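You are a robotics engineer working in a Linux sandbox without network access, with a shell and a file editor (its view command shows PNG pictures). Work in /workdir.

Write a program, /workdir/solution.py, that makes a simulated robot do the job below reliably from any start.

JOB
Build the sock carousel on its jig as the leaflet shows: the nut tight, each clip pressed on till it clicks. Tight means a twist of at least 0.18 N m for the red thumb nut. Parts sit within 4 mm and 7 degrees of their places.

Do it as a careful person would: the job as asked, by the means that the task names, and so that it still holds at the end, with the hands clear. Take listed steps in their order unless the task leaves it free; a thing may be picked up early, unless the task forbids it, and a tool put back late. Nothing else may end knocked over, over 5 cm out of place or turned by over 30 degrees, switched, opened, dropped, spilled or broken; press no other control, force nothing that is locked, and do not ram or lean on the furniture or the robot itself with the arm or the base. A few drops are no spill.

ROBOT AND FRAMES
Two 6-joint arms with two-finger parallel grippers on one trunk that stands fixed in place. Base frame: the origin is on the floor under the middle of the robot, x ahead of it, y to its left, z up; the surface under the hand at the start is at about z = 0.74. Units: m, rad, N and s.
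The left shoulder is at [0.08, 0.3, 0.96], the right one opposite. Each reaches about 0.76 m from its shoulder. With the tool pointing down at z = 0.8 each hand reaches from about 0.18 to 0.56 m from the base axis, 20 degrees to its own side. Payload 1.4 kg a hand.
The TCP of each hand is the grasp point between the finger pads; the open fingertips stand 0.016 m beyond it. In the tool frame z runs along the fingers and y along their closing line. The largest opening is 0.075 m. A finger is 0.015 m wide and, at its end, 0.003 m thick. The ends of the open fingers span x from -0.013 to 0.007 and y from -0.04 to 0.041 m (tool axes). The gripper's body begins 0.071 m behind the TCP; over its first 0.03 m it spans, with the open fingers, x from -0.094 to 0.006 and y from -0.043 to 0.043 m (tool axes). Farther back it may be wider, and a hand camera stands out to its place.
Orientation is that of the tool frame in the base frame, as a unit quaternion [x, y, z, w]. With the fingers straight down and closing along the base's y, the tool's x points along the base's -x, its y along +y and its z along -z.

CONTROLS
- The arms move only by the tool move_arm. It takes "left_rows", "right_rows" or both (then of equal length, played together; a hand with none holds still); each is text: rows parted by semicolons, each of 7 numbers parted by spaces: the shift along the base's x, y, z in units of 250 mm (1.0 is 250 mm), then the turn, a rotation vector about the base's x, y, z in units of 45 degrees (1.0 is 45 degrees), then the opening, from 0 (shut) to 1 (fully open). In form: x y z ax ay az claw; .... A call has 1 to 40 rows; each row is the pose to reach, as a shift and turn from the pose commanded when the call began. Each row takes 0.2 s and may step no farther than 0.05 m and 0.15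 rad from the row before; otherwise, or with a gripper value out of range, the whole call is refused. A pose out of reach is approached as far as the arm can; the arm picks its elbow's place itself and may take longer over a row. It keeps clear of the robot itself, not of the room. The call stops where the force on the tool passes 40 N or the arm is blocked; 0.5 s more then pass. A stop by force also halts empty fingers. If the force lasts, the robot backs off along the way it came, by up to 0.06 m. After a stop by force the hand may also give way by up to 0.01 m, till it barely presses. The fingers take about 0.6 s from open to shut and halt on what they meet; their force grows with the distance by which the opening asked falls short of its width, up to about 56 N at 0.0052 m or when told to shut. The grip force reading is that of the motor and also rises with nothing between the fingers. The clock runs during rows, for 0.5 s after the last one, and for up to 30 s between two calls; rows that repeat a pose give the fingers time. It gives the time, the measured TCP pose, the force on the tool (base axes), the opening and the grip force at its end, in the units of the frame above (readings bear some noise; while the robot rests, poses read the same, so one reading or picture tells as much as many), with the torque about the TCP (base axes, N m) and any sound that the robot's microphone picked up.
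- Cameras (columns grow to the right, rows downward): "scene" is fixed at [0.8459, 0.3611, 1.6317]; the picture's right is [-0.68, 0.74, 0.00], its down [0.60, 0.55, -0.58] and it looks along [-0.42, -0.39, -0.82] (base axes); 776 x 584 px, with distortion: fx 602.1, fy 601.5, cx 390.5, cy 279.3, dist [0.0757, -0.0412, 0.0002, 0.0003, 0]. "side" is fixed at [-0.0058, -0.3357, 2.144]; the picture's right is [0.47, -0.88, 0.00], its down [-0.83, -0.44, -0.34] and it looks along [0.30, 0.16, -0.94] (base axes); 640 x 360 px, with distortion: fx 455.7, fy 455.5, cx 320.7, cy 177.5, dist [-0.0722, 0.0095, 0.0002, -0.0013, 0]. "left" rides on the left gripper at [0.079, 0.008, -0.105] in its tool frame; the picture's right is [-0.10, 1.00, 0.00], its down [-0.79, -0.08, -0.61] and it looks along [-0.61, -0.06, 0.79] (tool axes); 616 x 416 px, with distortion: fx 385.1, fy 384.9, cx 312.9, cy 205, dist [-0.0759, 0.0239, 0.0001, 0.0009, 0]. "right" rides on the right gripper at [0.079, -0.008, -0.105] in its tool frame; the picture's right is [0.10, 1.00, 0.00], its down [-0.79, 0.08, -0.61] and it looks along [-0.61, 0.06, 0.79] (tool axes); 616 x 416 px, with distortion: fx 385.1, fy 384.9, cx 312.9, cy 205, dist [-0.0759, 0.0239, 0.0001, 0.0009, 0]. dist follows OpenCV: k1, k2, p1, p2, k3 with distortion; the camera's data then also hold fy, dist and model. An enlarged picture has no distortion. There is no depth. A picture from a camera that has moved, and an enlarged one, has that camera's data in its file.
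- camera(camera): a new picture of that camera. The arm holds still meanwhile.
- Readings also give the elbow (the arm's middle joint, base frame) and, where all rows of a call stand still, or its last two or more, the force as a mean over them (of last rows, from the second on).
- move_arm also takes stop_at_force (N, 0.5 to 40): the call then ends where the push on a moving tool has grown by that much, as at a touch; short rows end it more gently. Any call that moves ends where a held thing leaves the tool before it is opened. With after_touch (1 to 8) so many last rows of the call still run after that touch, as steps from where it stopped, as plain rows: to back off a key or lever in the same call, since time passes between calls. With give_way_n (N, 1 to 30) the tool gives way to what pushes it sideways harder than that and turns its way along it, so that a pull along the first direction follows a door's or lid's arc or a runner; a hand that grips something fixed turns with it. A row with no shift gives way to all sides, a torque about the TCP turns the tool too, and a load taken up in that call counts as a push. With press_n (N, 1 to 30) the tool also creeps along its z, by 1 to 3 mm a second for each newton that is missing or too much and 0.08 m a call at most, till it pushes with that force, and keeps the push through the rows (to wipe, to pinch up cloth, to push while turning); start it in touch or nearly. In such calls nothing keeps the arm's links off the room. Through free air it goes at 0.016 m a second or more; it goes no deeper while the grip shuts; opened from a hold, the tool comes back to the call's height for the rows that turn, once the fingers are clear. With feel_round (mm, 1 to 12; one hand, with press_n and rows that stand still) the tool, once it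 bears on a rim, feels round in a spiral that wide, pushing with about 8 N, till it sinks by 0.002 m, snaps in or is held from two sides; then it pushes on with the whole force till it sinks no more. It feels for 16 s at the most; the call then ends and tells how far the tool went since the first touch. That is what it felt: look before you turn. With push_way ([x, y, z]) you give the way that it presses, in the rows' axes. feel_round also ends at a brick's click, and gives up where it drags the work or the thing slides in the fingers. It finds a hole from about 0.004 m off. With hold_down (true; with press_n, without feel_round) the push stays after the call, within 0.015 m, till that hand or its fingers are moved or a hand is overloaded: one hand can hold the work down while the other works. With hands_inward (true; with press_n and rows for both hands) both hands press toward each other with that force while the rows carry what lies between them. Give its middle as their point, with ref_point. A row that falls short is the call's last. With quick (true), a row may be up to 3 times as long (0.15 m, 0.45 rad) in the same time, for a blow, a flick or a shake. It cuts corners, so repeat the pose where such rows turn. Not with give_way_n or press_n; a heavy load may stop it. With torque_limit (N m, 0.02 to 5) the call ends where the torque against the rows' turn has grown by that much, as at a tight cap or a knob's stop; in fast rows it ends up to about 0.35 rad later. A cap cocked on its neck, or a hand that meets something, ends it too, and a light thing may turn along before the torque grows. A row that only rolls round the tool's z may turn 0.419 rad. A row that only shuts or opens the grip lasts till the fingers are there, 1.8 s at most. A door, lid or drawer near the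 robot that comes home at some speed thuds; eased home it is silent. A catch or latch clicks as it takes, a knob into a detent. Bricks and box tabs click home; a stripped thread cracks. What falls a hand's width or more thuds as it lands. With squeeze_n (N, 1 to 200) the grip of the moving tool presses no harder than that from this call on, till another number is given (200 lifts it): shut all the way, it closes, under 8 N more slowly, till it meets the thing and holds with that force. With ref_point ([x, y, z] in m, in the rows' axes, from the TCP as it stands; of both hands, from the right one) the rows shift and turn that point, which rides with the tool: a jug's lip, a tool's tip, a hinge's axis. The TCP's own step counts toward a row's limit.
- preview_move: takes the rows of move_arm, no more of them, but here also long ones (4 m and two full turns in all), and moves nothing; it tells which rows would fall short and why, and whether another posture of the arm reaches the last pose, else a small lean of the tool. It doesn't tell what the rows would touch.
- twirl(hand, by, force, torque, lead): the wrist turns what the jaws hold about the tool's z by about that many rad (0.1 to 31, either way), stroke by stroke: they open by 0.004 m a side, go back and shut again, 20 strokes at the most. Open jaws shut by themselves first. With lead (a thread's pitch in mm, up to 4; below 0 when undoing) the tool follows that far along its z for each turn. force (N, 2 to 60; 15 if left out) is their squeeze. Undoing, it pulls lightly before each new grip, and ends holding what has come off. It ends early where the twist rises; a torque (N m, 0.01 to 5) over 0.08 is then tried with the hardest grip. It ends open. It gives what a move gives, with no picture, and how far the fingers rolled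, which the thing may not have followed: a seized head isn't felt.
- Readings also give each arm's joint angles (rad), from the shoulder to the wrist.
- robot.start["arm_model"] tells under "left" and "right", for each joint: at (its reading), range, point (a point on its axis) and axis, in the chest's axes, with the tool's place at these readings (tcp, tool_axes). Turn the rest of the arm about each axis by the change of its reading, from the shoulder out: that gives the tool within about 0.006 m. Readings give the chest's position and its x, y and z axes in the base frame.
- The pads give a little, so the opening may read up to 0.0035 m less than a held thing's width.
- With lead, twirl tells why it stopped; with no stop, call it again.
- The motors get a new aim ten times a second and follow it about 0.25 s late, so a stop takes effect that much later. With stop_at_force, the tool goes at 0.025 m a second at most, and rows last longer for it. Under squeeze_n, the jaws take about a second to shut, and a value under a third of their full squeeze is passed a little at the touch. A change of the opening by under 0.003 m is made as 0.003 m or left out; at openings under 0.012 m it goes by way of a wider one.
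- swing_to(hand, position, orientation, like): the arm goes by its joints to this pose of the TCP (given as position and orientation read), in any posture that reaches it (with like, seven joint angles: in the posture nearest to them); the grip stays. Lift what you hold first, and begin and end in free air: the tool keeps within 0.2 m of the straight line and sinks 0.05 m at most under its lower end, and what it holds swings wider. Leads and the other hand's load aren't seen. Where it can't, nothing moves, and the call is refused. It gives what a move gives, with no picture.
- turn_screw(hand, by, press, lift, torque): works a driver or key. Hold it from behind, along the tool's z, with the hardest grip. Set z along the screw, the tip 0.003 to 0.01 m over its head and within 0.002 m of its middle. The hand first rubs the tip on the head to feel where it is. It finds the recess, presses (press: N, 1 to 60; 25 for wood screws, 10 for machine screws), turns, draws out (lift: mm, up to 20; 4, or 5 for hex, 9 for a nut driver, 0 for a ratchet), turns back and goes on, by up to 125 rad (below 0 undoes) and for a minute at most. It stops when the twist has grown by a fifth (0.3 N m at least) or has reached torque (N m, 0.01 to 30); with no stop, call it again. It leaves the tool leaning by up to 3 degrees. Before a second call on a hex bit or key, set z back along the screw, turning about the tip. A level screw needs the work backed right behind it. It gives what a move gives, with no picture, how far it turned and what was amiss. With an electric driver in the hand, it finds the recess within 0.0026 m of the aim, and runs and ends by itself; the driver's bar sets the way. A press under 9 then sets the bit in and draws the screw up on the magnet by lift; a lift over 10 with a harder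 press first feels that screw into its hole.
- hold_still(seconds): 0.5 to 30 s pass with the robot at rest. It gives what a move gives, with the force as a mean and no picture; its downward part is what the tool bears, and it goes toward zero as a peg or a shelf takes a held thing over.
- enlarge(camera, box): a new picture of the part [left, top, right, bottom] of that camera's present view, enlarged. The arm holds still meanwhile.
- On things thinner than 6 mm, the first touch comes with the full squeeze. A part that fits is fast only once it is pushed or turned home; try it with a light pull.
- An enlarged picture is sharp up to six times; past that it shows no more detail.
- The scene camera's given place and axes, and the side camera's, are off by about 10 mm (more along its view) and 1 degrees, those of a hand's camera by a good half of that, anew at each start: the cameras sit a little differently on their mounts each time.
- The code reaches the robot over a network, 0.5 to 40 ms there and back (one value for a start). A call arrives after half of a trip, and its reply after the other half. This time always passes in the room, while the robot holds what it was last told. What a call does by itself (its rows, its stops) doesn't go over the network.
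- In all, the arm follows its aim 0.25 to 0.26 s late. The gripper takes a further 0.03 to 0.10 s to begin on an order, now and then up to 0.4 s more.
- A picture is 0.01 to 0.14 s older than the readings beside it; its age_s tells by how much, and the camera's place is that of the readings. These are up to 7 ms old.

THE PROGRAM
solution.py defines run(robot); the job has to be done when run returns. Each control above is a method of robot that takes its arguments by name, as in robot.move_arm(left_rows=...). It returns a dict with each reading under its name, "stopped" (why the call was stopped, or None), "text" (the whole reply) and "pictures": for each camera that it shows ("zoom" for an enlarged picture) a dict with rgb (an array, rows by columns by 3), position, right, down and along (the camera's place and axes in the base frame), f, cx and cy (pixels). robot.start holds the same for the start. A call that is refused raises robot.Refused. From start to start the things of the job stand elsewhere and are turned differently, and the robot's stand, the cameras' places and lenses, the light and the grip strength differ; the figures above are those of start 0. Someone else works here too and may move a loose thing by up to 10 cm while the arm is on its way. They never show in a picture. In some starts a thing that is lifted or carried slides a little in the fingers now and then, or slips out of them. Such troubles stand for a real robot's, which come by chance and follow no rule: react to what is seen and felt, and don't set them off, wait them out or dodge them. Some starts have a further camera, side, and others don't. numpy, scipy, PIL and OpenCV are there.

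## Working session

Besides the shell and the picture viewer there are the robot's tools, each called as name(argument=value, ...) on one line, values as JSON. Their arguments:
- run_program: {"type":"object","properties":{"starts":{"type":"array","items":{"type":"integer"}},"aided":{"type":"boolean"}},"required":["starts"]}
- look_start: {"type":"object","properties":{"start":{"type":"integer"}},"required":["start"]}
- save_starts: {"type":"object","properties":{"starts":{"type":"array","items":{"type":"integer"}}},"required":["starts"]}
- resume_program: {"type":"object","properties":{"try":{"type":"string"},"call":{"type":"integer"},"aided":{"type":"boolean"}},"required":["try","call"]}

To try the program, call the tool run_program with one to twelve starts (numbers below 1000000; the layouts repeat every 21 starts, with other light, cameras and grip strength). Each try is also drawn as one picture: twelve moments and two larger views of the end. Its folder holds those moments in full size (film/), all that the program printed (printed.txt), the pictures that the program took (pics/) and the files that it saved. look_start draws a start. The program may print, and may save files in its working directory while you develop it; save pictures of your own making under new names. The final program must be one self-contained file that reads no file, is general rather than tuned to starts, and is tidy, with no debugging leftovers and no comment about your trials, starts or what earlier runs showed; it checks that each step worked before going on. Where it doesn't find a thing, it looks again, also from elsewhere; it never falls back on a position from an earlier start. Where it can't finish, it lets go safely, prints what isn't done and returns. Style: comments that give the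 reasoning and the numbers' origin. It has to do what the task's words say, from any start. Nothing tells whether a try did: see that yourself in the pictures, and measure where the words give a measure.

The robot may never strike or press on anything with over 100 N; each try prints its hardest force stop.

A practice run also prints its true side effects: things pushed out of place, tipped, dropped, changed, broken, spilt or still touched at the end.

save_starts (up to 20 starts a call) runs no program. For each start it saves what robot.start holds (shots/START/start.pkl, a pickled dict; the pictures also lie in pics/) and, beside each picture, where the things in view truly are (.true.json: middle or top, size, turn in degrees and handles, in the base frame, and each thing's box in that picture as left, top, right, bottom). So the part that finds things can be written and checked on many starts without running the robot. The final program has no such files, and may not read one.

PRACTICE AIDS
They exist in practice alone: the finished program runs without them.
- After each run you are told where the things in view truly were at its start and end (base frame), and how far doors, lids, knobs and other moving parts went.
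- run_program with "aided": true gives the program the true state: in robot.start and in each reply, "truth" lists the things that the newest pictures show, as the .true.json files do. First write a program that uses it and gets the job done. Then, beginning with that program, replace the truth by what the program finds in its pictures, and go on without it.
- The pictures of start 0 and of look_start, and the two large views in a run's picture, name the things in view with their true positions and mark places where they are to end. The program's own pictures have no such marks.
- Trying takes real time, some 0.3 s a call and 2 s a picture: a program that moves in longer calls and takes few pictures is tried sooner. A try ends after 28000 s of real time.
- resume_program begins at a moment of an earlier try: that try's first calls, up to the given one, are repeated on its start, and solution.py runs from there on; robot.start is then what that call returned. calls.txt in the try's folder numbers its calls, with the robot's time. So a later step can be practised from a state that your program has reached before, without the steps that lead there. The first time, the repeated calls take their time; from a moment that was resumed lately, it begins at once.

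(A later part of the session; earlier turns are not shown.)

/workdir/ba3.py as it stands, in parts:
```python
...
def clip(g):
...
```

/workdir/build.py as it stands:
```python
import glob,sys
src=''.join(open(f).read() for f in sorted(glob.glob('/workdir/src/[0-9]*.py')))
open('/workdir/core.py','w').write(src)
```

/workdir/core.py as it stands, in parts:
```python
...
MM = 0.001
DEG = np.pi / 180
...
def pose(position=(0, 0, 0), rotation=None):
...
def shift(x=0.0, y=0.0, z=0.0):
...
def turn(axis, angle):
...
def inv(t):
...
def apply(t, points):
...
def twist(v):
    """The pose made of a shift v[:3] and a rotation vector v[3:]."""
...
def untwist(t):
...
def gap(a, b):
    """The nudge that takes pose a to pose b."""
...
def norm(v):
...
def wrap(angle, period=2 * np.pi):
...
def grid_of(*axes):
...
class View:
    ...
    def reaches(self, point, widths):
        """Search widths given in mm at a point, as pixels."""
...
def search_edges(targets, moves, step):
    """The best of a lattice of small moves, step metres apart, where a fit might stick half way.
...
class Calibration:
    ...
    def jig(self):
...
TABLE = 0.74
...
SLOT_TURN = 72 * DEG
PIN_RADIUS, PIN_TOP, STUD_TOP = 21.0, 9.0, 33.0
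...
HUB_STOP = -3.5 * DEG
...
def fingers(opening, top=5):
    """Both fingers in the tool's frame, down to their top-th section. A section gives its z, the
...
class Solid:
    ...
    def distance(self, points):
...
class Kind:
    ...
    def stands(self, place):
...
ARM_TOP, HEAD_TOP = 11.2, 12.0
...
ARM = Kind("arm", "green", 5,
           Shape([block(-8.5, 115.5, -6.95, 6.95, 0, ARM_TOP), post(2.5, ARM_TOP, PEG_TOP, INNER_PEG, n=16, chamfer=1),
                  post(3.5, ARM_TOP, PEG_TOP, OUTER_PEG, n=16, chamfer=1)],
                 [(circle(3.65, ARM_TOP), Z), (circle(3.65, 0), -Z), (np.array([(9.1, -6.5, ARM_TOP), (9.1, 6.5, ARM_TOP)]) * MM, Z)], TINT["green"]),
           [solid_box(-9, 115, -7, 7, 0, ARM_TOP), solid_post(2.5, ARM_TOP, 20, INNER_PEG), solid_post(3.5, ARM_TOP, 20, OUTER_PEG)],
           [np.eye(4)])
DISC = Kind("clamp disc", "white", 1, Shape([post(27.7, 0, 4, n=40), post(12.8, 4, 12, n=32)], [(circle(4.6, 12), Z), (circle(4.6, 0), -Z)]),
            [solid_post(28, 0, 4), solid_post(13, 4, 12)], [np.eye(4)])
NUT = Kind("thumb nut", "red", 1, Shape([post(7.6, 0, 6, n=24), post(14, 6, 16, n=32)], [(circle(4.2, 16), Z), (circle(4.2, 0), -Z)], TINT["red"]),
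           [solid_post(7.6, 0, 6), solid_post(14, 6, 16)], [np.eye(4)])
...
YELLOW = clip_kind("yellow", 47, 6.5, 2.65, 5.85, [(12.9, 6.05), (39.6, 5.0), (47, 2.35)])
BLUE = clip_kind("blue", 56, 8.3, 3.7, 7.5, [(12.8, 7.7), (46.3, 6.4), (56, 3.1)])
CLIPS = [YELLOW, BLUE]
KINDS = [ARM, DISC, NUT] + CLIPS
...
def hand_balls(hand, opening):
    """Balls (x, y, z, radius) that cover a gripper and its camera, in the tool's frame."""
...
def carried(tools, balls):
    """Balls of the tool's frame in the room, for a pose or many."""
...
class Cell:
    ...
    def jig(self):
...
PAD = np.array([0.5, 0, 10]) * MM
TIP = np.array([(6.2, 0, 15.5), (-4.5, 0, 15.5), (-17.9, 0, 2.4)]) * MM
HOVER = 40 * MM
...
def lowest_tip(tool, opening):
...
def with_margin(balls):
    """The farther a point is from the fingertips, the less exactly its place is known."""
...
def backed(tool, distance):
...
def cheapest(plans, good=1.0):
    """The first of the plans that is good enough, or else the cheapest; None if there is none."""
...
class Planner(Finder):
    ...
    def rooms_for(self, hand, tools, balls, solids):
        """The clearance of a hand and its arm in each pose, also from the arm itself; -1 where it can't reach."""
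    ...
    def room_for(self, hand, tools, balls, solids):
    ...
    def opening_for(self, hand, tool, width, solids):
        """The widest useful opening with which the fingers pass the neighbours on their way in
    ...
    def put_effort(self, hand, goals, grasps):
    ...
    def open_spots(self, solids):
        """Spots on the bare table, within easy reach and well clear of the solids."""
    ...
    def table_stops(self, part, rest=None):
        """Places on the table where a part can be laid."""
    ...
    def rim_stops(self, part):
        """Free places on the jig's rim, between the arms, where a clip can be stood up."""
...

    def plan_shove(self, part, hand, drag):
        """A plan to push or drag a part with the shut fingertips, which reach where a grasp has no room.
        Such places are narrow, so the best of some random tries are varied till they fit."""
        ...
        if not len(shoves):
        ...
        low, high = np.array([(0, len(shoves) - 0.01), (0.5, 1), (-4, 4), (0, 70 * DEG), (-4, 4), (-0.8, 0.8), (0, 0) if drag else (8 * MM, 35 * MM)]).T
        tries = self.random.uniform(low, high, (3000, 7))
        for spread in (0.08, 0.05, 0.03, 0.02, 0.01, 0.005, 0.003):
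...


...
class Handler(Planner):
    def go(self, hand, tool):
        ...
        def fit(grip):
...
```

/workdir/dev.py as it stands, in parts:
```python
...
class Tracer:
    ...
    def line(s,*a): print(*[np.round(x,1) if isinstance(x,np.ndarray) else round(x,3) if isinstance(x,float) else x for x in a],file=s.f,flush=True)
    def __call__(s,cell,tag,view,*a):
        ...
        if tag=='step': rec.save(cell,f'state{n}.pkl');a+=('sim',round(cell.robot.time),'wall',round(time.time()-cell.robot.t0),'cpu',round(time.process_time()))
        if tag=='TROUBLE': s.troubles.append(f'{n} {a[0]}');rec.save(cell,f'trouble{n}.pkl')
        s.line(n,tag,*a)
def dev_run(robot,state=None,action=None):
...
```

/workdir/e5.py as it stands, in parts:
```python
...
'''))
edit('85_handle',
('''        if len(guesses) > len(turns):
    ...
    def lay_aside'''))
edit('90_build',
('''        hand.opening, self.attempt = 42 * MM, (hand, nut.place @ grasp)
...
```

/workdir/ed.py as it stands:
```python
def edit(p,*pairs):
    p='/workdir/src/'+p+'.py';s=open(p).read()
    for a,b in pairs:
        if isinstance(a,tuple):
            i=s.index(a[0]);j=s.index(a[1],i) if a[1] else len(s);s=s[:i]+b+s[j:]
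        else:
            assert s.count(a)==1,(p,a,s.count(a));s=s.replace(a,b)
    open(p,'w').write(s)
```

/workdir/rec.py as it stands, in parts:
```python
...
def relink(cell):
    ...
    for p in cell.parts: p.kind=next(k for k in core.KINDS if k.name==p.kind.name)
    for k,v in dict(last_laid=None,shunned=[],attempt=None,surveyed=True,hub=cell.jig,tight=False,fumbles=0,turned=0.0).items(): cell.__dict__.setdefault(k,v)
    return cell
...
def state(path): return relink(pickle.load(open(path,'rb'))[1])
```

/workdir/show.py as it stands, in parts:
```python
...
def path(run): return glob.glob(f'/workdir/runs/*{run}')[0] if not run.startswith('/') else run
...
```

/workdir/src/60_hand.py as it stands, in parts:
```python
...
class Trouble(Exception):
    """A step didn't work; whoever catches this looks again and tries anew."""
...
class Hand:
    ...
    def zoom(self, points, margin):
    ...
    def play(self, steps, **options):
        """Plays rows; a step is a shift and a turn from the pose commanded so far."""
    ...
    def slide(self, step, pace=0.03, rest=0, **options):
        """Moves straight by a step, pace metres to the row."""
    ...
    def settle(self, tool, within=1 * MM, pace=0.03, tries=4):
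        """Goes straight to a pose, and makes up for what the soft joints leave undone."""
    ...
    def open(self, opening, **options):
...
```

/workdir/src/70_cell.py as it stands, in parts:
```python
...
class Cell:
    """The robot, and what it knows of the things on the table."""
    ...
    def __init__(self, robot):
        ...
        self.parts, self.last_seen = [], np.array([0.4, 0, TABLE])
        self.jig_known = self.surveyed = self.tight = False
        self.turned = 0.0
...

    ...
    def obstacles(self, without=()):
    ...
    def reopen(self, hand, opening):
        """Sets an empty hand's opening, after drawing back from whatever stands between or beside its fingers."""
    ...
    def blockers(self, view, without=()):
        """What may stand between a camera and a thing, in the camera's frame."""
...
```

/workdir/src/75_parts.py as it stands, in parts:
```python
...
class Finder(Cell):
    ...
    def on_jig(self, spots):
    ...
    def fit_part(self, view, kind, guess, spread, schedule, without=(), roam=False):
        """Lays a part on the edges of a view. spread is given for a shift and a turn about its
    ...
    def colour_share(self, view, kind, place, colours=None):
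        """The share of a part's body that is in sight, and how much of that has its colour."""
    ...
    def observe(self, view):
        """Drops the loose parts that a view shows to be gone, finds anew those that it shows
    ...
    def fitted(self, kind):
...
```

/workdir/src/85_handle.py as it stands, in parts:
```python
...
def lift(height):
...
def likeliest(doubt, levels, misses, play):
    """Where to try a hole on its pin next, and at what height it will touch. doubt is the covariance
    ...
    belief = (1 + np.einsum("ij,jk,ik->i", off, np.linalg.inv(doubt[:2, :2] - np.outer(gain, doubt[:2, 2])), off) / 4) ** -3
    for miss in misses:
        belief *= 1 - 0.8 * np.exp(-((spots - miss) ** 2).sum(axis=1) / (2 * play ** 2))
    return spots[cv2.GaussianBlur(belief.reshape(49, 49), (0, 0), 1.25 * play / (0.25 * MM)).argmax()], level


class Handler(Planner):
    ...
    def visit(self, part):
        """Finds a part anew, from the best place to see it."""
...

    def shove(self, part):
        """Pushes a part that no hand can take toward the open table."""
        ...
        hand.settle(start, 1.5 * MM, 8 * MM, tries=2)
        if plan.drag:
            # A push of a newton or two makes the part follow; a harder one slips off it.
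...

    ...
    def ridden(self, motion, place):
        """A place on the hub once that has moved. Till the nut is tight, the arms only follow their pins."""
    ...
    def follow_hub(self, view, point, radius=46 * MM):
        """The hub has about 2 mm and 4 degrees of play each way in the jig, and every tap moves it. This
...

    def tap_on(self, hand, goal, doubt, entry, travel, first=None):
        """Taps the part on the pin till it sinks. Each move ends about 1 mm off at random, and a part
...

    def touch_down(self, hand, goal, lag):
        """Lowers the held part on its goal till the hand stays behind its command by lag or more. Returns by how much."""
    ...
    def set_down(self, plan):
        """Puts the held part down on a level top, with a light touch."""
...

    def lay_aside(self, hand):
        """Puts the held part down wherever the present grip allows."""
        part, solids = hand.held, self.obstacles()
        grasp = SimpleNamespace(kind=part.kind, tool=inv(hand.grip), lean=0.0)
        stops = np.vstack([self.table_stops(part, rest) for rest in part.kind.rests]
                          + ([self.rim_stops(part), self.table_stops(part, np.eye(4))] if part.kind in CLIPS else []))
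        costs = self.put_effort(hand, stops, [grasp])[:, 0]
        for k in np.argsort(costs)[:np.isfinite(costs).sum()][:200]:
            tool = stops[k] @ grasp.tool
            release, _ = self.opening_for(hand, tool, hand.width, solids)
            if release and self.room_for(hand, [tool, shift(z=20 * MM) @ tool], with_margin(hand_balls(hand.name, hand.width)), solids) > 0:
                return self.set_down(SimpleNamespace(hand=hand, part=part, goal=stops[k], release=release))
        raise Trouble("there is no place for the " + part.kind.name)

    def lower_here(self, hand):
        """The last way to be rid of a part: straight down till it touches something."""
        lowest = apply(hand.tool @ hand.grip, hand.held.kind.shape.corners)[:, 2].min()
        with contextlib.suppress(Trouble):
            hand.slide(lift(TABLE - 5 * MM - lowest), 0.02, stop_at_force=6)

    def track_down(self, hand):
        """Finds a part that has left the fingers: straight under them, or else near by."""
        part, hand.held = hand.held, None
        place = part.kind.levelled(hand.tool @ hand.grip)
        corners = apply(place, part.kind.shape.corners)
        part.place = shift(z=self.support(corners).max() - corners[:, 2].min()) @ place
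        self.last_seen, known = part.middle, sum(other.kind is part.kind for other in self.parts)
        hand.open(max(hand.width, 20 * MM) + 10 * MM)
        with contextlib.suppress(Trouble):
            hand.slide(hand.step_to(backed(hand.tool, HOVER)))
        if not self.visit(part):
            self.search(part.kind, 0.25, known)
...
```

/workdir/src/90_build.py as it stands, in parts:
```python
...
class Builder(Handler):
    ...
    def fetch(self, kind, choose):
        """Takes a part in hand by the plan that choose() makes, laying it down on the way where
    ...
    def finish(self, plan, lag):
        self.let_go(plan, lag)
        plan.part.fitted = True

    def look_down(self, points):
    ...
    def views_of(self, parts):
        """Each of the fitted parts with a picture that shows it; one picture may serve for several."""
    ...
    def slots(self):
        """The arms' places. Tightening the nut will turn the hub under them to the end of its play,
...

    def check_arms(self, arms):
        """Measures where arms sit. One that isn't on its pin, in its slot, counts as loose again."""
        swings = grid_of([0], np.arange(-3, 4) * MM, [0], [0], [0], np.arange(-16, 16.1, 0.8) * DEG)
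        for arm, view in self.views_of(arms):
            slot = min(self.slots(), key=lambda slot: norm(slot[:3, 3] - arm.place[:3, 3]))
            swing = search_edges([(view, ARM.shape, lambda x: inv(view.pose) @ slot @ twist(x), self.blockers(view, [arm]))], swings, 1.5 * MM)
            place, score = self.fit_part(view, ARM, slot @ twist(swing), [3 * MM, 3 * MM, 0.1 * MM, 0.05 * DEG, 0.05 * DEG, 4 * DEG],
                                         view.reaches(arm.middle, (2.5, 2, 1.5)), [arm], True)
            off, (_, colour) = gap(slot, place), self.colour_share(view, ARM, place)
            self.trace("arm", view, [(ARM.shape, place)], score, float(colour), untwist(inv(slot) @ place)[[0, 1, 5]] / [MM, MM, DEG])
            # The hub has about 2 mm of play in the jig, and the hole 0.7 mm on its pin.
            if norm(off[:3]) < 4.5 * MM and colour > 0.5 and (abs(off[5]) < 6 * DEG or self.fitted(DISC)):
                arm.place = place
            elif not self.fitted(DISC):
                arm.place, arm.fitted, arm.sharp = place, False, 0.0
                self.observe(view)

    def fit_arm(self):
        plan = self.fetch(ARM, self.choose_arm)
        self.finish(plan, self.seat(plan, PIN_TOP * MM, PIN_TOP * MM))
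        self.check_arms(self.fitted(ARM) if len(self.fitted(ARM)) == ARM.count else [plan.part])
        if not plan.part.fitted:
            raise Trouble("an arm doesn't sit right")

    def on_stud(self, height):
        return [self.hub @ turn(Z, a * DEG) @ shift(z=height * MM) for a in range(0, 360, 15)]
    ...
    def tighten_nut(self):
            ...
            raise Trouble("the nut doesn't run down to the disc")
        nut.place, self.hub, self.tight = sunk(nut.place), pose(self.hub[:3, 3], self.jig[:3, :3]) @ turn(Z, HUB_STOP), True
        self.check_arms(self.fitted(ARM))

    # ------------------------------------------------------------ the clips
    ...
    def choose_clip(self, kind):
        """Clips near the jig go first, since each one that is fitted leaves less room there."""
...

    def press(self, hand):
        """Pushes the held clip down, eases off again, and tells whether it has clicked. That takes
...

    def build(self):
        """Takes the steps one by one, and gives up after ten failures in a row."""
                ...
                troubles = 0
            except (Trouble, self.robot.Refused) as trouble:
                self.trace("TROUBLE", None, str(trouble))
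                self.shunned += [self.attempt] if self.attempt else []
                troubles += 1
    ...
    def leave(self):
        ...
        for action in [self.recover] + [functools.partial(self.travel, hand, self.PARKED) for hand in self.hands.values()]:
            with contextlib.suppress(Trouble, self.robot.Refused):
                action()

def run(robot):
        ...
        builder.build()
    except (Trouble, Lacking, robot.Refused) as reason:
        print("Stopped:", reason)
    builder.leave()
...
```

```bash
cd /workdir && cat > e6.py <<'EOF'
from ed import edit
edit('80_plan',
(('''    def plan_shove(self, part, hand, drag):''','''        tries = self.random.uniform'''),
'''    def plan_shove(self, part, hand, shoves, berths, shares=(-0.8, 0.8)):
        """A plan to push or drag a part with the shut fingertips, which reach where a grasp has no room.
        Such places are narrow, so the best of some random tries are varied till they fit."""
        solids, balls, drag = self.obstacles([part]), with_margin(hand_balls(hand.name, 0)), not any(berths)
        # A try: which push, the share of its length, three angles of the tool, the place along the part, the berth.
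        low, high = np.array([(0, len(shoves) - 0.01), (0.5, 1), (-4, 4), (0, 70 * DEG), (-4, 4), shares, berths]).T
'''))
edit('85_handle',
('''    for miss in misses:
        belief *= 1 - 0.8 * np.exp(''','''    for age, miss in enumerate(misses[::-1]):
        # Each tap may move the pin, so older misses count for less.
        belief *= 1 - 0.8 * 0.94 ** age * np.exp('''),
(('''    def shove(self, part):''','''        if plan.drag:'''),
'''    def begin_push(self, plans):
        """Brings the shut fingertips to the start of the cheapest of the planned pushes, and returns that."""
        plan = cheapest(plans, -0.5)
        if plan is None:
            raise Trouble("the fingertips have no room for a push")
        hand, (above, near, start, *_) = plan.hand, plan.path
        self.trace("shove", None, hand.name, plan.drag, plan.cost, start[:3, 3] / MM, plan.shift / MM, start[:3, 2])
        self.attempt = hand, start
        self.reopen(hand, 0.0)
        self.go(hand, above)
        hand.settle(near, 2 * MM, tries=2)
        hand.settle(start, 1.5 * MM, 8 * MM, tries=2)
        return plan

    def shove(self, part):
        """Pushes a part that no hand can take toward the open table."""
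        known = part.place
        # What was known of it may have been wrong.
        if not self.visit(part) or norm(apply(known, part.kind.middle) - part.middle) > 6 * MM:
            return
        shoves = np.array(list(self.shoves(part)))
        if not len(shoves) or part.kind.stands(part.place) or self.on_jig(part.middle):
            raise Trouble(f"no {part.kind.name} can be reached")
        plan = self.begin_push(self.plan_shove(part, hand, shoves, berths) for berths in ((8 * MM, 35 * MM), (0, 0)) for hand in self.hands.values())
        hand, start, end = plan.hand, plan.path[2], plan.path[4]
        hand.grip = np.eye(4)
'''),
(('''    def tap_on(self''','''    def touch_down('''),
'''    def tap_on(self, hand, goal, doubt, entry, travel, misses):
        """Taps the part on the pin till it sinks. Each move ends about 1 mm off at random, and a part
        that is pressed on the pin's top sticks there; so it is lifted between taps, and each tap
        goes where the hole is likeliest after the misses so far. travel is how far it sinks freely.
        Returns how far the command then lies below the hand, or None if it didn't go on."""
        top, enough = shift(z=entry) @ goal, travel - min(4.5 * MM, 0.45 * travel)
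        here, idle = gap(top, hand.tool @ hand.grip), hand.force[2]
        # bound is where the command so far would bring the part in free air.
        bound, upright, depth, levels = here[:3].copy(), -here[3:], 5.5 * MM, []
        for _ in range(6):
            spot, level = likeliest(doubt, levels, misses, 0.6 * MM)
            over = np.r_[np.r_[spot, level + 5 * MM] - bound, upright]
            step = over + lift(-5 * MM - depth)
            hand.play([over * [0, 0, 1, 0, 0, 0] if levels else over / 2, over, step, step])
            bound, upright = bound + step[:3], 0 * upright
            landed, push = gap(top, hand.tool @ hand.grip), hand.force[2] - idle
            self.trace("tap", None, spot / MM, landed[:2] / MM, landed[2] / MM, push)
            height = landed[2]
            if height < level - 0.8 * MM or push < 1.5:
                # Follow it down for as long as it goes.
                while height > level - travel + 1.5 * MM:
                    more = np.clip((height - level + travel) / 2 + 2 * MM, 4 * MM, 6 * MM)
                    hand.slide(lift(-more), rest=1)
                    bound[2] -= more
                    before, height = height, gap(top, hand.tool @ hand.grip)[2]
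                    self.trace("more", None, gap(top, hand.tool @ hand.grip)[:2] / MM, height / MM, hand.force[2] - idle)
                    if before - height < 0.4 * more:
                        break
                if height < level - enough:
                    return height - bound[2]
            levels.append(height)
            misses.append(landed[:2])
            bound[:2] += 0.8 * (landed[:2] - bound[:2])
            # The arm gives about 1 mm for each newton, and a tap is to push with about 4 N.
            depth = np.clip(depth + 0.3 * (4 - push) * MM, 4 * MM, 8 * MM)
        hand.slide(lift(max(*levels, 0) + 15 * MM - bound[2]))
        return None

    def seat(self, plan, entry, travel, height=7 * MM):
        """Puts the held part's hole over its pin. Returns how far the command then lies below the hand."""
        hand, misses = plan.hand, []
        self.go(hand, shift(z=entry + height + 9 * MM) @ plan.goal @ inv(hand.grip))
        for attempt in range(5):
            goal, doubt = self.aim(plan, entry, height + 4 * MM * (attempt % 3))
            lag = self.tap_on(hand, goal, doubt, entry, travel, misses)
            if lag is not None:
                return lag
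        raise Trouble(f"the {plan.part.kind.name} doesn't go on")

'''),
(('''    def lay_aside(self, hand):''','''    def track_down('''),
'''    def lay_aside(self, hand):
        """Puts the held part down wherever the present grip allows."""
        part, solids = hand.held, self.obstacles()
        grasp = SimpleNamespace(kind=part.kind, tool=inv(hand.grip), lean=0.0)
        stops = [self.table_stops(part, rest) for rest in part.kind.rests]
        if part.kind in CLIPS:
            stops += [self.rim_stops(part)] + [self.table_stops(part, rest @ turn(Z, np.pi)) for rest in part.kind.rests + [np.eye(4)]]
        stops = np.vstack(stops)
        costs = self.put_effort(hand, stops, [grasp])[:, 0]
        for stop in stops[np.argsort(costs)[:np.isfinite(costs).sum()][:300]]:
            # A part that has turned in the fingers may not get quite down before they do.
            rise = max(TABLE + 1.5 * MM - lowest_tip(stop @ grasp.tool, hand.width + 10 * MM), 0)
            tool = shift(z=rise) @ stop @ grasp.tool
            release = rise < 6 * MM and self.opening_for(hand, tool, hand.width, solids)[0]
            if release and self.room_for(hand, [tool, shift(z=20 * MM) @ tool], with_margin(hand_balls(hand.name, hand.width)), solids) > 0:
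                return self.set_down(SimpleNamespace(hand=hand, part=part, goal=stop, release=release))
        raise Trouble("there is no place for the " + part.kind.name)

    def lower_here(self, hand):
        """The last way to be rid of a part: over the nearest open spot, and down till it touches something."""
        spots, balls = self.open_spots(self.obstacles()[1:]), carried(hand.tool, hand.balls())
        above = TABLE + 0.03 - (balls[:, 2] - balls[:, 3]).min()
        tools = np.array([pose((*spot[:2], hand.tool[2, 3] + above), hand.tool[:3, :3]) for spot in spots] + [hand.tool])
        costs = np.linalg.norm(tools[:, :3, 3] - hand.tool[:3, 3], axis=1) + 9 * (self.rooms_for(hand, tools, hand.balls(), self.obstacles()) < 0.015)
        with contextlib.suppress(Trouble):
            self.go(hand, tools[np.argmin(costs + 5 * (costs == costs[-1]))])
        lowest = apply(hand.tool @ hand.grip, hand.held.kind.shape.corners)[:, 2].min()
        with contextlib.suppress(Trouble):
            hand.slide(lift(TABLE - 5 * MM - lowest), 0.02, stop_at_force=6)

'''))
EOF
python e6.py
```

```text
(no output)
```

```bash
cd /workdir && cat > e7.py <<'EOF'
from ed import edit
edit('85_handle',
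(('''        spots, balls = self.open_spots''','''        lowest = apply(hand.tool @ hand.grip, hand.held'''),
'''        solids, balls = self.obstacles(), carried(hand.tool, hand.balls())
        height = hand.tool[2, 3] + TABLE + 0.03 - (balls[:, 2] - balls[:, 3]).min()
        tools = np.array([pose((x, y, height), hand.tool[:3, :3]) for x, y, _ in self.open_spots(solids[1:])]).reshape(-1, 4, 4)
        tools = tools[self.rooms_for(hand, tools, hand.balls(), solids) > 0.015]
        with contextlib.suppress(Trouble):
            self.go(hand, min(tools, key=lambda tool: norm(gap(hand.tool, tool)), default=hand.tool))
'''))
edit('90_build',
('''        plan.part.fitted = True
''','''        plan.part.fitted, self.checked = True, False
'''),
(('''    def check_arms(self, arms):''','''    def fit_arm(self):'''),
'''    def check_arms(self, arms):
        """Measures where arms sit. One that isn't on its pin, in its slot, counts as loose again."""
        swings = grid_of([0], np.arange(-3, 4) * MM, [0], [0], [0], np.arange(-16, 16.1, 0.8) * DEG)
        for arm, view in self.views_of(arms):
            slot = min(self.slots(), key=lambda slot: norm(slot[:3, 3] - arm.place[:3, 3]))
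            swing = search_edges([(view, ARM.shape, lambda x: inv(view.pose) @ slot @ twist(x), self.blockers(view, [arm]))], swings, 1.5 * MM)
            place, score = self.fit_part(view, ARM, slot @ twist(swing), [3 * MM, 3 * MM, 0.1 * MM, 0.05 * DEG, 0.05 * DEG, 4 * DEG],
                                         view.reaches(arm.middle, (2.5, 2, 1.5)), [arm], True)
            off, (_, colour) = gap(slot, place), self.colour_share(view, ARM, place)
            self.trace("arm", view, [(ARM.shape, place)], score, float(colour), untwist(inv(slot) @ place)[[0, 1, 5]] / [MM, MM, DEG])
            # The hub has about 2 mm of play in the jig, and the hole 0.7 mm on its pin. Clips hide much of an arm.
            if norm(off[:3]) < 4.5 * MM and (colour > 0.3 if self.fitted(DISC) else colour > 0.5 and abs(off[5]) < 6 * DEG):
                self.move_arm_to(arm, place)
            elif not self.fitted(DISC):
                arm.place, arm.fitted, arm.sharp = place, False, 0.0
                self.observe(view)

    def move_arm_to(self, arm, place):
        """Notes an arm's new place, and so that of its clips."""
        for clip in self.fitted(YELLOW) + self.fitted(BLUE):
            if arm.solids()[0].distance(clip.place[:3, 3]) < 3 * MM:
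                clip.place = place @ inv(arm.place) @ clip.place
        arm.place = place

'''),
('''@ turn(Z, HUB_STOP), True
        self.check_arms(self.fitted(ARM))
''','''@ turn(Z, HUB_STOP), True
'''),
(('''    def press(self, hand):''','''    def build(self):'''),
'''    def over_peg(self, plan):
        """Whether the clip has sunk onto its peg, rather than beside it, where a push would turn the arm."""
        hand, top = plan.hand, plan.goal[:3, 3]
        motion, error, seen = self.follow_hub(hand.zoom(np.array([top, apply(hand.tool, PAD)]), 35 * MM), top)
        plan.goal = self.ridden(motion, plan.goal)
        off = gap(pose(error) @ plan.goal, hand.tool @ hand.grip)
        self.trace("over", None, seen, off / ([MM] * 3 + [DEG] * 3))
        # Beside the peg the socket is 9 mm off or more; on it, it stops 2.5 mm above the arm.
        return off[2] > -3.5 * MM and (norm(off[:2]) < 6 * MM or not seen)

    def press(self, plan):
        """Pushes the held clip down till it clicks, square to its arm, and eases off again. That takes
        about 15 N; from about 30 N on the clip would slide in the fingers."""
        hand = plan.hand
        start, idle, total = pose((hand.tool @ hand.grip)[:3, 3], plan.goal[:3, :3]), hand.force[2], np.zeros(6)
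        with contextlib.suppress(Trouble):
            # Stretched out, the arm gives up to 5 mm for each newton.
            while "snap" not in hand.heard and hand.force[2] - idle < 25 and total[2] > -120 * MM:
                # It also leans and drifts under the push; that is made up for step by step.
                step = gap(hand.tool @ hand.grip, start) * [0.6, 0.6, 0, 0.6, 0.6, 0.6] + lift(-6 * MM)
                total += step
                stopped = hand.slide(step, rest=1)["stopped"]
                self.trace("push", None, gap(start, hand.tool @ hand.grip) / ([MM] * 3 + [DEG] * 3), hand.force, round(hand.width / MM, 1), hand.heard)
                if stopped:
                    return
        hand.slide(lift(gap(start, hand.tool @ hand.grip)[2]) - total * [1, 1, 1, 1, 1, 0], 0.015)

    def fit_clip(self, kind):
        plan = self.fetch(kind, lambda: self.choose_clip(kind))
        plan.hand.heard = ""
        for _ in range(3):
            # The peg shows under the socket from 18 mm up. The clip meets it 9.5 mm above its place,
            # and slides on freely by about 6.3 mm.
            lag = self.seat(plan, 9.5 * MM, 6.3 * MM, 18 * MM)
            if self.over_peg(plan):
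                self.press(plan)
            if "snap" in plan.hand.heard:
                return self.finish(plan, lag)
            plan.hand.slide(lift(lag + 25 * MM), 0.01)
        raise Trouble(f"the {kind.name} doesn't click")

    # ------------------------------------------------------------ checking the work

    def askew(self):
        """The angle by which each arm is out of line with the others. The disc hides the hub, so the arms' median stands for it."""
        angles = np.array([wrap(gap(self.hub, arm.place)[5], SLOT_TURN) for arm in self.fitted(ARM)])
        return angles - np.median(angles)

    def straighten(self, arm, way):
        """Pushes an arm round its pin (way is 1 for anticlockwise, or -1) till it is in line with the hub,
        which first gives way to the end of its play."""
        across = way * arm.place[:3, 1]
        slot = min((self.jig @ turn(Z, k * SLOT_TURN - way * HUB_STOP) @ shift(PIN_RADIUS * MM) for k in range(5)),
                   key=lambda slot: norm(slot[:3, 3] - arm.place[:3, 3]))
        # The bar is free between the two pegs, 0.3 to 0.45 of the way from its middle to its end.
        hand = self.begin_push(self.plan_shove(arm, hand, np.array([[*across, 5 * MM, 0]]), (13 * MM, 16 * MM), (0.3, 0.45))
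                               for hand in self.hands.values()).hand
        start, pushed, lag = hand.tool, 0.0, 0.0
        # With the arm 15 mm behind its command, the push is about 10 N.
        while lag < 15 * MM:
            tips = apply(inv(slot) @ hand.tool, hand.balls()[:, :3])
            left = -ARM.high[1] - (way * tips[tips[:, 2] < ARM_TOP * MM, 1]).max(initial=-1.0)
            self.trace("swing", None, left / MM, lag / MM, tips[:, 2].min() / MM, hand.force)
            if not 0.5 * MM < left < 0.1:
                break
            more = np.clip(left, 1.5 * MM, 7 * MM)
            hand.slide(np.r_[across * more, 0, 0, 0] + lift(0.5 * (start[2, 3] - hand.tool[2, 3])), 4 * MM)
            pushed += more
            lag = pushed - gap(start, hand.tool)[:3] @ across
        self.move_arm_to(arm, slot)
        hand.slide(np.r_[-across * (lag + 8 * MM), 0, 0, 0], 8 * MM)
        hand.settle(backed(hand.tool, HOVER), 5 * MM, 0.015, 2)

    def shows(self, view, clip):
        """Whether a picture shows a clip on its peg: by its colour or, in deep shadow, by its edges."""
        place, score = self.fit_part(view, clip.kind, clip.place, [2 * MM, 2 * MM, 0.5 * MM, 1 * DEG, 1 * DEG, 4 * DEG],
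                                     view.reaches(clip.middle, (2.5, 2, 1.5)), [clip])
        _, colour = self.colour_share(view, clip.kind, place)
        self.trace("clip", view, [(clip.kind.shape, place)], score, float(colour))
        return colour > 0.35 or score > 0.35

    def check_work(self):
        """Looks the carousel over: puts right any arm that a push has turned, and notes any clip that has come off."""
        self.check_arms(self.fitted(ARM))
        for _ in range(4):
            angles = self.askew()
            k = np.abs(angles).argmax()
            self.trace("askew", None, angles / DEG)
            if abs(angles[k]) < 2.5 * DEG:
                break
            with contextlib.suppress(Trouble):
                self.straighten(self.fitted(ARM)[k], -np.sign(angles[k]))
            self.check_arms(self.fitted(ARM))
        missing = self.fitted(YELLOW) + self.fitted(BLUE)
        for _ in range(2):
            missing = [clip for clip, view in self.views_of(missing) if not self.shows(view, clip)]
        for clip in missing:
            self.parts.remove(clip)
            self.last_seen = clip.middle
        self.checked = True
        if missing:
            raise Trouble("a clip has come off its peg")

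    # ------------------------------------------------------------ the whole job

    def steps_left(self):
        """What remains of the leaflet's steps, in their order: each one's words and its method."""
        methods = [self.fit_arm, self.fit_disc, self.fit_nut] + [functools.partial(self.fit_clip, kind) for kind in CLIPS]
        steps = []
        for kind, method in zip(KINDS, methods):
            if missing := kind.count - len(self.fitted(kind)):
                steps.append((f"fit {missing} x {kind.name}", method))
            if kind is NUT and not self.tight:
                steps.append(("tighten the nut", self.tighten_nut))
        # The work is checked once the nut is tight, and after each set of clips.
        if self.tight and not self.checked and all(len(self.fitted(kind)) in (0, kind.count) for kind in CLIPS):
            steps.insert(0, ("check the arms and clips", self.check_work))
        return steps

'''),
('''            except (Trouble, self.robot.Refused) as trouble:
''','''            except (Trouble, ValueError, self.robot.Refused) as trouble:
'''),
('''                self.trace("TROUBLE", None, str(trouble))
''','''                self.trace("TROUBLE", None, str(trouble), trouble)
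'''),
('''            with contextlib.suppress(Trouble, self.robot.Refused):
''','''            with contextlib.suppress(Trouble, ValueError, self.robot.Refused):
'''),
('''    except (Trouble, Lacking, robot.Refused) as reason:
''','''    except (Trouble, Lacking, ValueError, robot.Refused) as reason:
'''))
edit('70_cell',('self.jig_known = self.surveyed = self.tight = False','self.jig_known = self.surveyed = self.tight = self.checked = False'))
s=open('rec.py').read().replace("fumbles=0,","fumbles=0,checked=False,");open('rec.py','w').write(s)
s=open('dev.py').read().replace("if tag=='TROUBLE': s.troubles","if tag=='TROUBLE' and isinstance(a[1],ValueError): import traceback;s.line(''.join(traceback.format_exception(a[1])));a=('VALUEERROR '+a[0],)\n        if tag=='TROUBLE': a=a[:1];s.troubles");open('dev.py','w').write(s)
EOF
python e7.py && python build.py && python -c "import core" && for s in 35 38 45 39; do ls runs/029_start$s/ | grep -E "^(state|trouble|end)" | tr '\n' ' '; echo; tail -3 runs/029_start$s/trace.txt | cut -c1-150; tail -2 runs/029_start$s/calls.txt | cut -c1-150; done
```

```text
end.pkl state0.pkl state100.pkl state1029.pkl state1074.pkl state1112.pkl state120.pkl state148.pkl state167.pkl state216.pkl state253.pkl state302.pkl state426.pkl state487.pkl state548.pkl state588.pkl state637.pkl state698.pkl state753.pkl state805.pkl state876.pkl state925.pkl state989.pkl trouble1029.pkl trouble1074.pkl trouble1112.pkl trouble989.pkl 
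1149 push [ 2.1  0.  -5.6  0.2 -1.   0.1] [-7.1  4.1 13.4] 14.1 snap
1153 target 0.62 144 [-2.6  2.2 -0.1  1.3 -0.4 -0.5] [-0.3 -0.5 -0.5]
1153 after 1.0 0.35
1154 1588.0 s move_arm
1155 1588.8 s move_arm
end.pkl state0.pkl state107.pkl state131.pkl state153.pkl state171.pkl state197.pkl state216.pkl state241.pkl state386.pkl state435.pkl state492.pkl state553.pkl state602.pkl state668.pkl state708.pkl state759.pkl state805.pkl state824.pkl state872.pkl state941.pkl trouble805.pkl trouble824.pkl 
1006 push [ 1.9 -1.  -4.  -0.1 -0.7  0.1] [-9.5  2.9 12.8] 14.1 snap
1011 target 0.58 146 [-0.7 -0.9  0.4  1.  -0.2 -0.3] [-1.3 -2.3  1.1]
1011 after 1.0 0.337
1012 1383.7 s move_arm
1013 1384.5 s move_arm
end.pkl state0.pkl state1008.pkl state1049.pkl state1085.pkl state1109.pkl state112.pkl state1128.pkl state131.pkl state167.pkl state245.pkl state264.pkl state303.pkl state426.pkl state490.pkl state550.pkl state616.pkl state696.pkl state755.pkl state813.pkl state872.pkl state90.pkl state914.pkl state962.pkl trouble1008.pkl trouble1049.pkl trouble1085.pkl trouble1109.pkl trouble1128.pkl 
1161 push [ 1.9 -1.  -4.1 -0.5 -0.9 -0.1] [-4.1  0.7 13.2] 14.1 snap
1165 target 0.53 232 [ 0.5  0.6  0.6  2.1 -0.2  0.2] [-1.3  0.9 -7.6]
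1165 after 1.0 0.65
1166 1759.2 s move_arm
1167 1760.0 s move_arm
end.pkl state0.pkl state100.pkl state118.pkl state137.pkl state170.pkl state198.pkl state223.pkl state276.pkl state361.pkl state400.pkl state468.pkl state534.pkl state600.pkl state695.pkl state775.pkl state814.pkl state850.pkl state923.pkl state927.pkl state951.pkl state954.pkl state961.pkl state971.pkl trouble927.pkl trouble951.pkl trouble954.pkl trouble961.pkl trouble971.pkl 
1026 push [ 0.5  0.6 -4.8  0.4 -0.5  0.1] [-3.1 -0.2 14. ] 13.9 snap
1030 target 0.59 260 [-0.2 -0.3  0.1  0.4  0.2 -0.2] [-1.4  1.8 -3.8]
1030 after 1.0 1.0
1031 1701.1 s move_arm
1032 1704.0 s move_arm
```

```bash
cd /workdir && python - <<'EOF'
from ed import edit
edit('90_build',
('''        start, idle, total = pose((hand.tool @ hand.grip)[:3, 3], plan.goal[:3, :3]), hand.force[2], np.zeros(6)
''','''        start, idle = pose((hand.tool @ hand.grip)[:3, 3], plan.goal[:3, :3]), hand.force[2]
        # How far the command lies from where it would hold the clip at the start in free air.
        total = gap(start, hand.tool @ hand.grip)
'''),
(''' - total * [1, 1, 1, 1, 1, 0], 0.015)''',''' - total, 0.015)'''))
EOF
python build.py && cat > solution.py <<'EOF'
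import sys,os
os.environ['OMP_NUM_THREADS']='1'
sys.path.insert(0,'/workdir')
from dev import *
def run(robot):
    dev_run(robot,'/workdir/runs/029_start38/end.pkl')
EOF
cat > off.py <<'EOF'
# offline: can a push on each arm be planned?
from dev import *
import rec,sys,time
Cell.trace=lambda *a:None
for s in sys.argv[1:]:
    c=rec.state(f'runs/{s}/end.pkl');out=[]
    for arm in c.fitted(ARM):
        for way in (1,-1):
            t=time.time();across=way*arm.place[:3,1]
            p=cheapest((c.plan_shove(arm,h,np.array([[*across,5*MM,0]]),(13*MM,16*MM),(.3,.45)) for h in c.hands.values()),-.5)
            out.append(p and f'{p.hand.name[0]}{p.cost:.1f}/{np.arccos(-p.path[2][2,2])/DEG:.0f}')
    print(s,(c.askew()/DEG).round(1),out,round(time.time()-t,1))
EOF
OMP_NUM_THREADS=1 python off.py 029_start38 029_start45 029_start35 029_start40
```

```text
029_start38 [ 0.  -1.8  1.8 -0.5  1.1] [None, 'l0.3/37', 'r0.3/37', 'l0.3/47', 'l0.3/52', 'r0.3/56', 'l0.3/40', None, 'l0.3/50', 'l0.3/25'] 11.6
029_start45 [-0.9 -0.8  0.4  0.   1.1] [None, 'l0.3/45', 'l0.3/39', None, 'l2.5/13', 'r2.1/39', 'r0.3/38', 'l0.3/21', 'l0.3/42', 'r0.3/15'] 12.5
029_start35 [-0.9 -1.7  0.4  0.8  0. ] ['r2.4/47', 'l0.3/52', 'r0.3/25', 'l0.3/33', 'l0.3/37', 'r0.3/47', 'l0.3/23', 'l0.3/48', 'l0.3/39', 'r2.6/9'] 14.1
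029_start40 [ 0.  -0.9  0.4  1.2 -1. ] ['l0.3/40', 'l0.3/18', 'l0.5/5', 'l0.3/39', 'l0.3/26', 'l0.4/45', 'l0.3/44', 'r0.3/39', 'r0.3/36', 'l0.3/31'] 12.3
```

```bash
cd /workdir && cat > off2.py <<'EOF'
from dev import *
import rec,sys,time
Cell.trace=lambda *a:None
for s,k,way in (('029_start38',0,1),('029_start38',3,-1),('029_start45',0,1),('029_start45',1,-1)):
    c=rec.state(f'runs/{s}/end.pkl');arm=c.fitted(ARM)[k];across=way*arm.place[:3,1]
    print(s,c.jig[:3,3],arm.middle,across)
    for length,berth,shares in ((5,(13,16),(.3,.45)),(2,(10,16),(.2,.5)),(2,(10,25),(-.35,.5))):
        for h in c.hands.values():
            p=c.plan_shove(arm,h,np.array([[*across,length*MM,0]]),np.array(berth)*MM,shares)
            print('  ',length,berth,shares,h.name,p and (round(p.cost,2),p.path[2][:3,2],apply(inv(arm.place)@p.path[4],TIP[0])/MM))
EOF
OMP_NUM_THREADS=1 python off2.py
```

```text
029_start38 [0.466 0.    0.82 ] [0.488 0.069 0.83 ] [-0.952  0.306 -0.   ]
   5 (13, 16) (0.3, 0.45) left None
   5 (13, 16) (0.3, 0.45) right None
   2 (10, 16) (0.2, 0.5) left (np.float64(2.83), array([ 0.183,  0.071, -0.981]), array([69.285, -7.059,  3.005]))
   2 (10, 16) (0.2, 0.5) right None
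   2 (10, 25) (-0.35, 0.5) left (np.float64(0.62), array([ 0.146, -0.015, -0.989]), array([ 39.866, -12.096,   3.896]))
   2 (10, 25) (-0.35, 0.5) right (np.float64(0.07), array([ 0.217,  0.723, -0.656]), array([45.628, -9.263,  3.856]))
029_start38 [0.466 0.    0.82 ] [ 0.489 -0.07   0.83 ] [-0.953 -0.304 -0.   ]
   5 (13, 16) (0.3, 0.45) left None
   5 (13, 16) (0.3, 0.45) right None
   2 (10, 16) (0.2, 0.5) left None
   2 (10, 16) (0.2, 0.5) right None
   2 (10, 25) (-0.35, 0.5) left (np.float64(0.12), array([ 0.174, -0.614, -0.77 ]), array([42.477,  8.927,  3.867]))
   2 (10, 25) (-0.35, 0.5) right (np.float64(0.64), array([ 0.111,  0.076, -0.991]), array([37.554, 11.832,  3.387]))
029_start45 [0.465 0.049 0.82 ] [0.412 0.104 0.83 ] [-0.702 -0.712 -0.   ]
   5 (13, 16) (0.3, 0.45) left None
   5 (13, 16) (0.3, 0.45) right None
   2 (10, 16) (0.2, 0.5) left None
   2 (10, 16) (0.2, 0.5) right None
   2 (10, 25) (-0.35, 0.5) left (np.float64(0.05), array([-0.193, -0.423, -0.885]), array([ 55.233, -13.431,   3.979]))
   2 (10, 25) (-0.35, 0.5) right (np.float64(0.79), array([ 0.149,  0.206, -0.967]), array([ 41.984, -11.33 ,   4.141]))
029_start45 [0.465 0.049 0.82 ] [ 0.48  -0.024  0.83 ] [-0.986 -0.165 -0.   ]
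   5 (13, 16) (0.3, 0.45) left None
   5 (13, 16) (0.3, 0.45) right None
   2 (10, 16) (0.2, 0.5) left (np.float64(3.0), array([ 0.029, -0.548, -0.836]), array([79.48 ,  6.757,  4.505]))
   2 (10, 16) (0.2, 0.5) right None
   2 (10, 25) (-0.35, 0.5) left (np.float64(0.2), array([ 0.08 , -0.505, -0.859]), array([39.957,  7.106,  4.234]))
   2 (10, 25) (-0.35, 0.5) right (np.float64(0.85), array([ 0.253,  0.066, -0.965]), array([38.949, 11.874,  3.772]))
```

```bash
cd /workdir && python - <<'EOF'
from ed import edit
edit('80_plan',
('''shoves, berths, shares=(-0.8, 0.8)):''','''shoves, berths, shares=(-0.8, 0, 0.8)):'''),
('''        Such places are narrow, so the best of some random tries are varied till they fit."""''','''        Such places are narrow, so the best of some random tries are varied till they fit. berths gives
        the least and the most berth; shares the first, the best and the last place along the part."""'''),
('''(-4, 4), shares, berths]).T''','''(-4, 4), shares[::2], berths]).T'''),
('''overhang + np.abs(tries[:, 5])''','''overhang + np.abs(tries[:, 5] - shares[1])'''))
edit('90_build',
(('''        # The bar is free between the two pegs''','''        start, pushed, lag'''),
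'''        # The longest lever is between the two clips, 0.4 of the way from the arm's middle to its end.
        hand = self.begin_push(self.plan_shove(arm, hand, np.array([[*across, 3 * MM, 0]]), (12 * MM, 20 * MM), (-0.3, 0.4, 0.5))
                               for hand in self.hands.values()).hand
'''))
EOF
python build.py && sed -i 's/5\*MM,0\]\]),(13\*MM,16\*MM),(.3,.45))/3*MM,0]]),(12*MM,20*MM),(-.3,.4,.5))/; s|/{np.arccos(-p.path\[2\]\[2,2\])/DEG:.0f}|/{apply(inv(arm.place)@p.path[4],TIP[0])[0]/MM:.0f}|' off.py && OMP_NUM_THREADS=1 python off.py 029_start38 029_start45 029_start35 029_start40
```

```text
029_start38 [ 0.  -1.8  1.8 -0.5  1.1] ['r0.6/40', 'r0.0/75', 'r0.0/79', 'l0.0/75', 'r0.0/77', 'r0.0/83', 'r0.0/81', 'l0.5/43', 'l0.0/82', 'r0.0/83'] 10.2
029_start45 [-0.9 -0.8  0.4  0.   1.1] ['l0.4/57', 'r0.1/77', 'r0.0/75', 'l0.6/39', 'r0.6/42', 'r0.2/66', 'r0.0/73', 'l0.0/76', 'l0.0/83', 'r0.0/81'] 8.6
029_start35 [-0.9 -1.7  0.4  0.8  0. ] ['r0.5/43', 'r0.0/73', 'r0.0/75', 'l0.0/74', 'l0.0/81', 'r0.0/83', 'l0.0/78', 'l0.0/81', 'r0.0/81', 'l0.6/36'] 11.9
029_start40 [ 0.  -0.9  0.4  1.2 -1. ] ['l0.0/79', 'r0.0/73', 'l0.1/83', 'l0.0/82', 'l0.0/74', 'l0.1/80', 'l0.0/80', 'r0.0/83', 'r0.0/73', 'l0.0/75'] 11.1
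```

resume_program(try="029_start38", call=1013, aided=true)

```text
start 38: the program ran to its end; ended at 1655 s after 133 calls; force stops 0; side effects: none; picture: runs/030_start38/film.png
truly, at the start (base frame, m): carousel arm middle [0.415, 0.261, 0.75], turned 15.0 degrees; carousel arm middle [0.562, 0.234, 0.75], turned 167.0 degrees; carousel arm middle [0.588, 0.159, 0.75], turned -18.0 degrees; carousel arm middle [0.322, 0.144, 0.75], turned -138.0 degrees; carousel arm middle [0.464, 0.541, 0.75], turned 177.0 degrees; clamp disc middle [0.475, 0.392, 0.746], turned -28.0 degrees; red thumb nut middle [0.3, 0.346, 0.748], turned -165.0 degrees; yellow sock clip middle [0.318, 0.027, 0.746], turned 120.0 degrees; yellow sock clip middle [0.641, -0.111, 0.746], turned 63.0 degrees; yellow sock clip middle [0.379, -0.382, 0.746], turned -52.0 degrees; yellow sock clip middle [0.539, -0.151, 0.746], turned -47.0 degrees; yellow sock clip middle [0.529, -0.411, 0.746], turned -55.0 degrees; blue sock clip middle [0.601, -0.258, 0.755], turned 3.0 degrees; blue sock clip middle [0.463, -0.202, 0.748], turned 31.0 degrees; blue sock clip middle [0.451, -0.288, 0.76], turned -22.0 degrees; blue sock clip middle [0.266, -0.27, 0.748], turned 98.0 degrees
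truly, at the end (base frame, m): carousel arm middle [0.539, 0.003, 0.83], turned 0.0 degrees; carousel arm middle [0.407, -0.045, 0.83], turned -141.0 degrees; carousel arm middle [0.496, -0.066, 0.83], turned -64.0 degrees; carousel arm middle [0.486, 0.072, 0.83], turned 72.0 degrees; carousel arm middle [0.404, 0.044, 0.83], turned 145.0 degrees; clamp disc middle [0.465, 0.002, 0.838], turned -53.0 degrees; red thumb nut middle [0.464, 0.002, 0.852], turned 74.0 degrees; yellow sock clip middle [0.405, 0.042, 0.856], turned 145.0 degrees; yellow sock clip middle [0.486, 0.07, 0.856], turned -107.0 degrees; yellow sock clip middle [0.495, -0.064, 0.856], turned -64.0 degrees; yellow sock clip middle [0.408, -0.044, 0.856], turned -140.0 degrees; yellow sock clip middle [0.536, 0.003, 0.856], turned 178.0 degrees; blue sock clip middle [0.586, 0.003, 0.86], turned 3.0 degrees; blue sock clip middle [0.37, -0.075, 0.86], turned 39.0 degrees; blue sock clip middle [0.517, -0.108, 0.86], turned -64.0 degrees; blue sock clip middle [0.501, 0.117, 0.86], turned 73.0 degrees
[5, 1, 1, 5, 5] 1146 calls, wall 362 cpu 63 []
```

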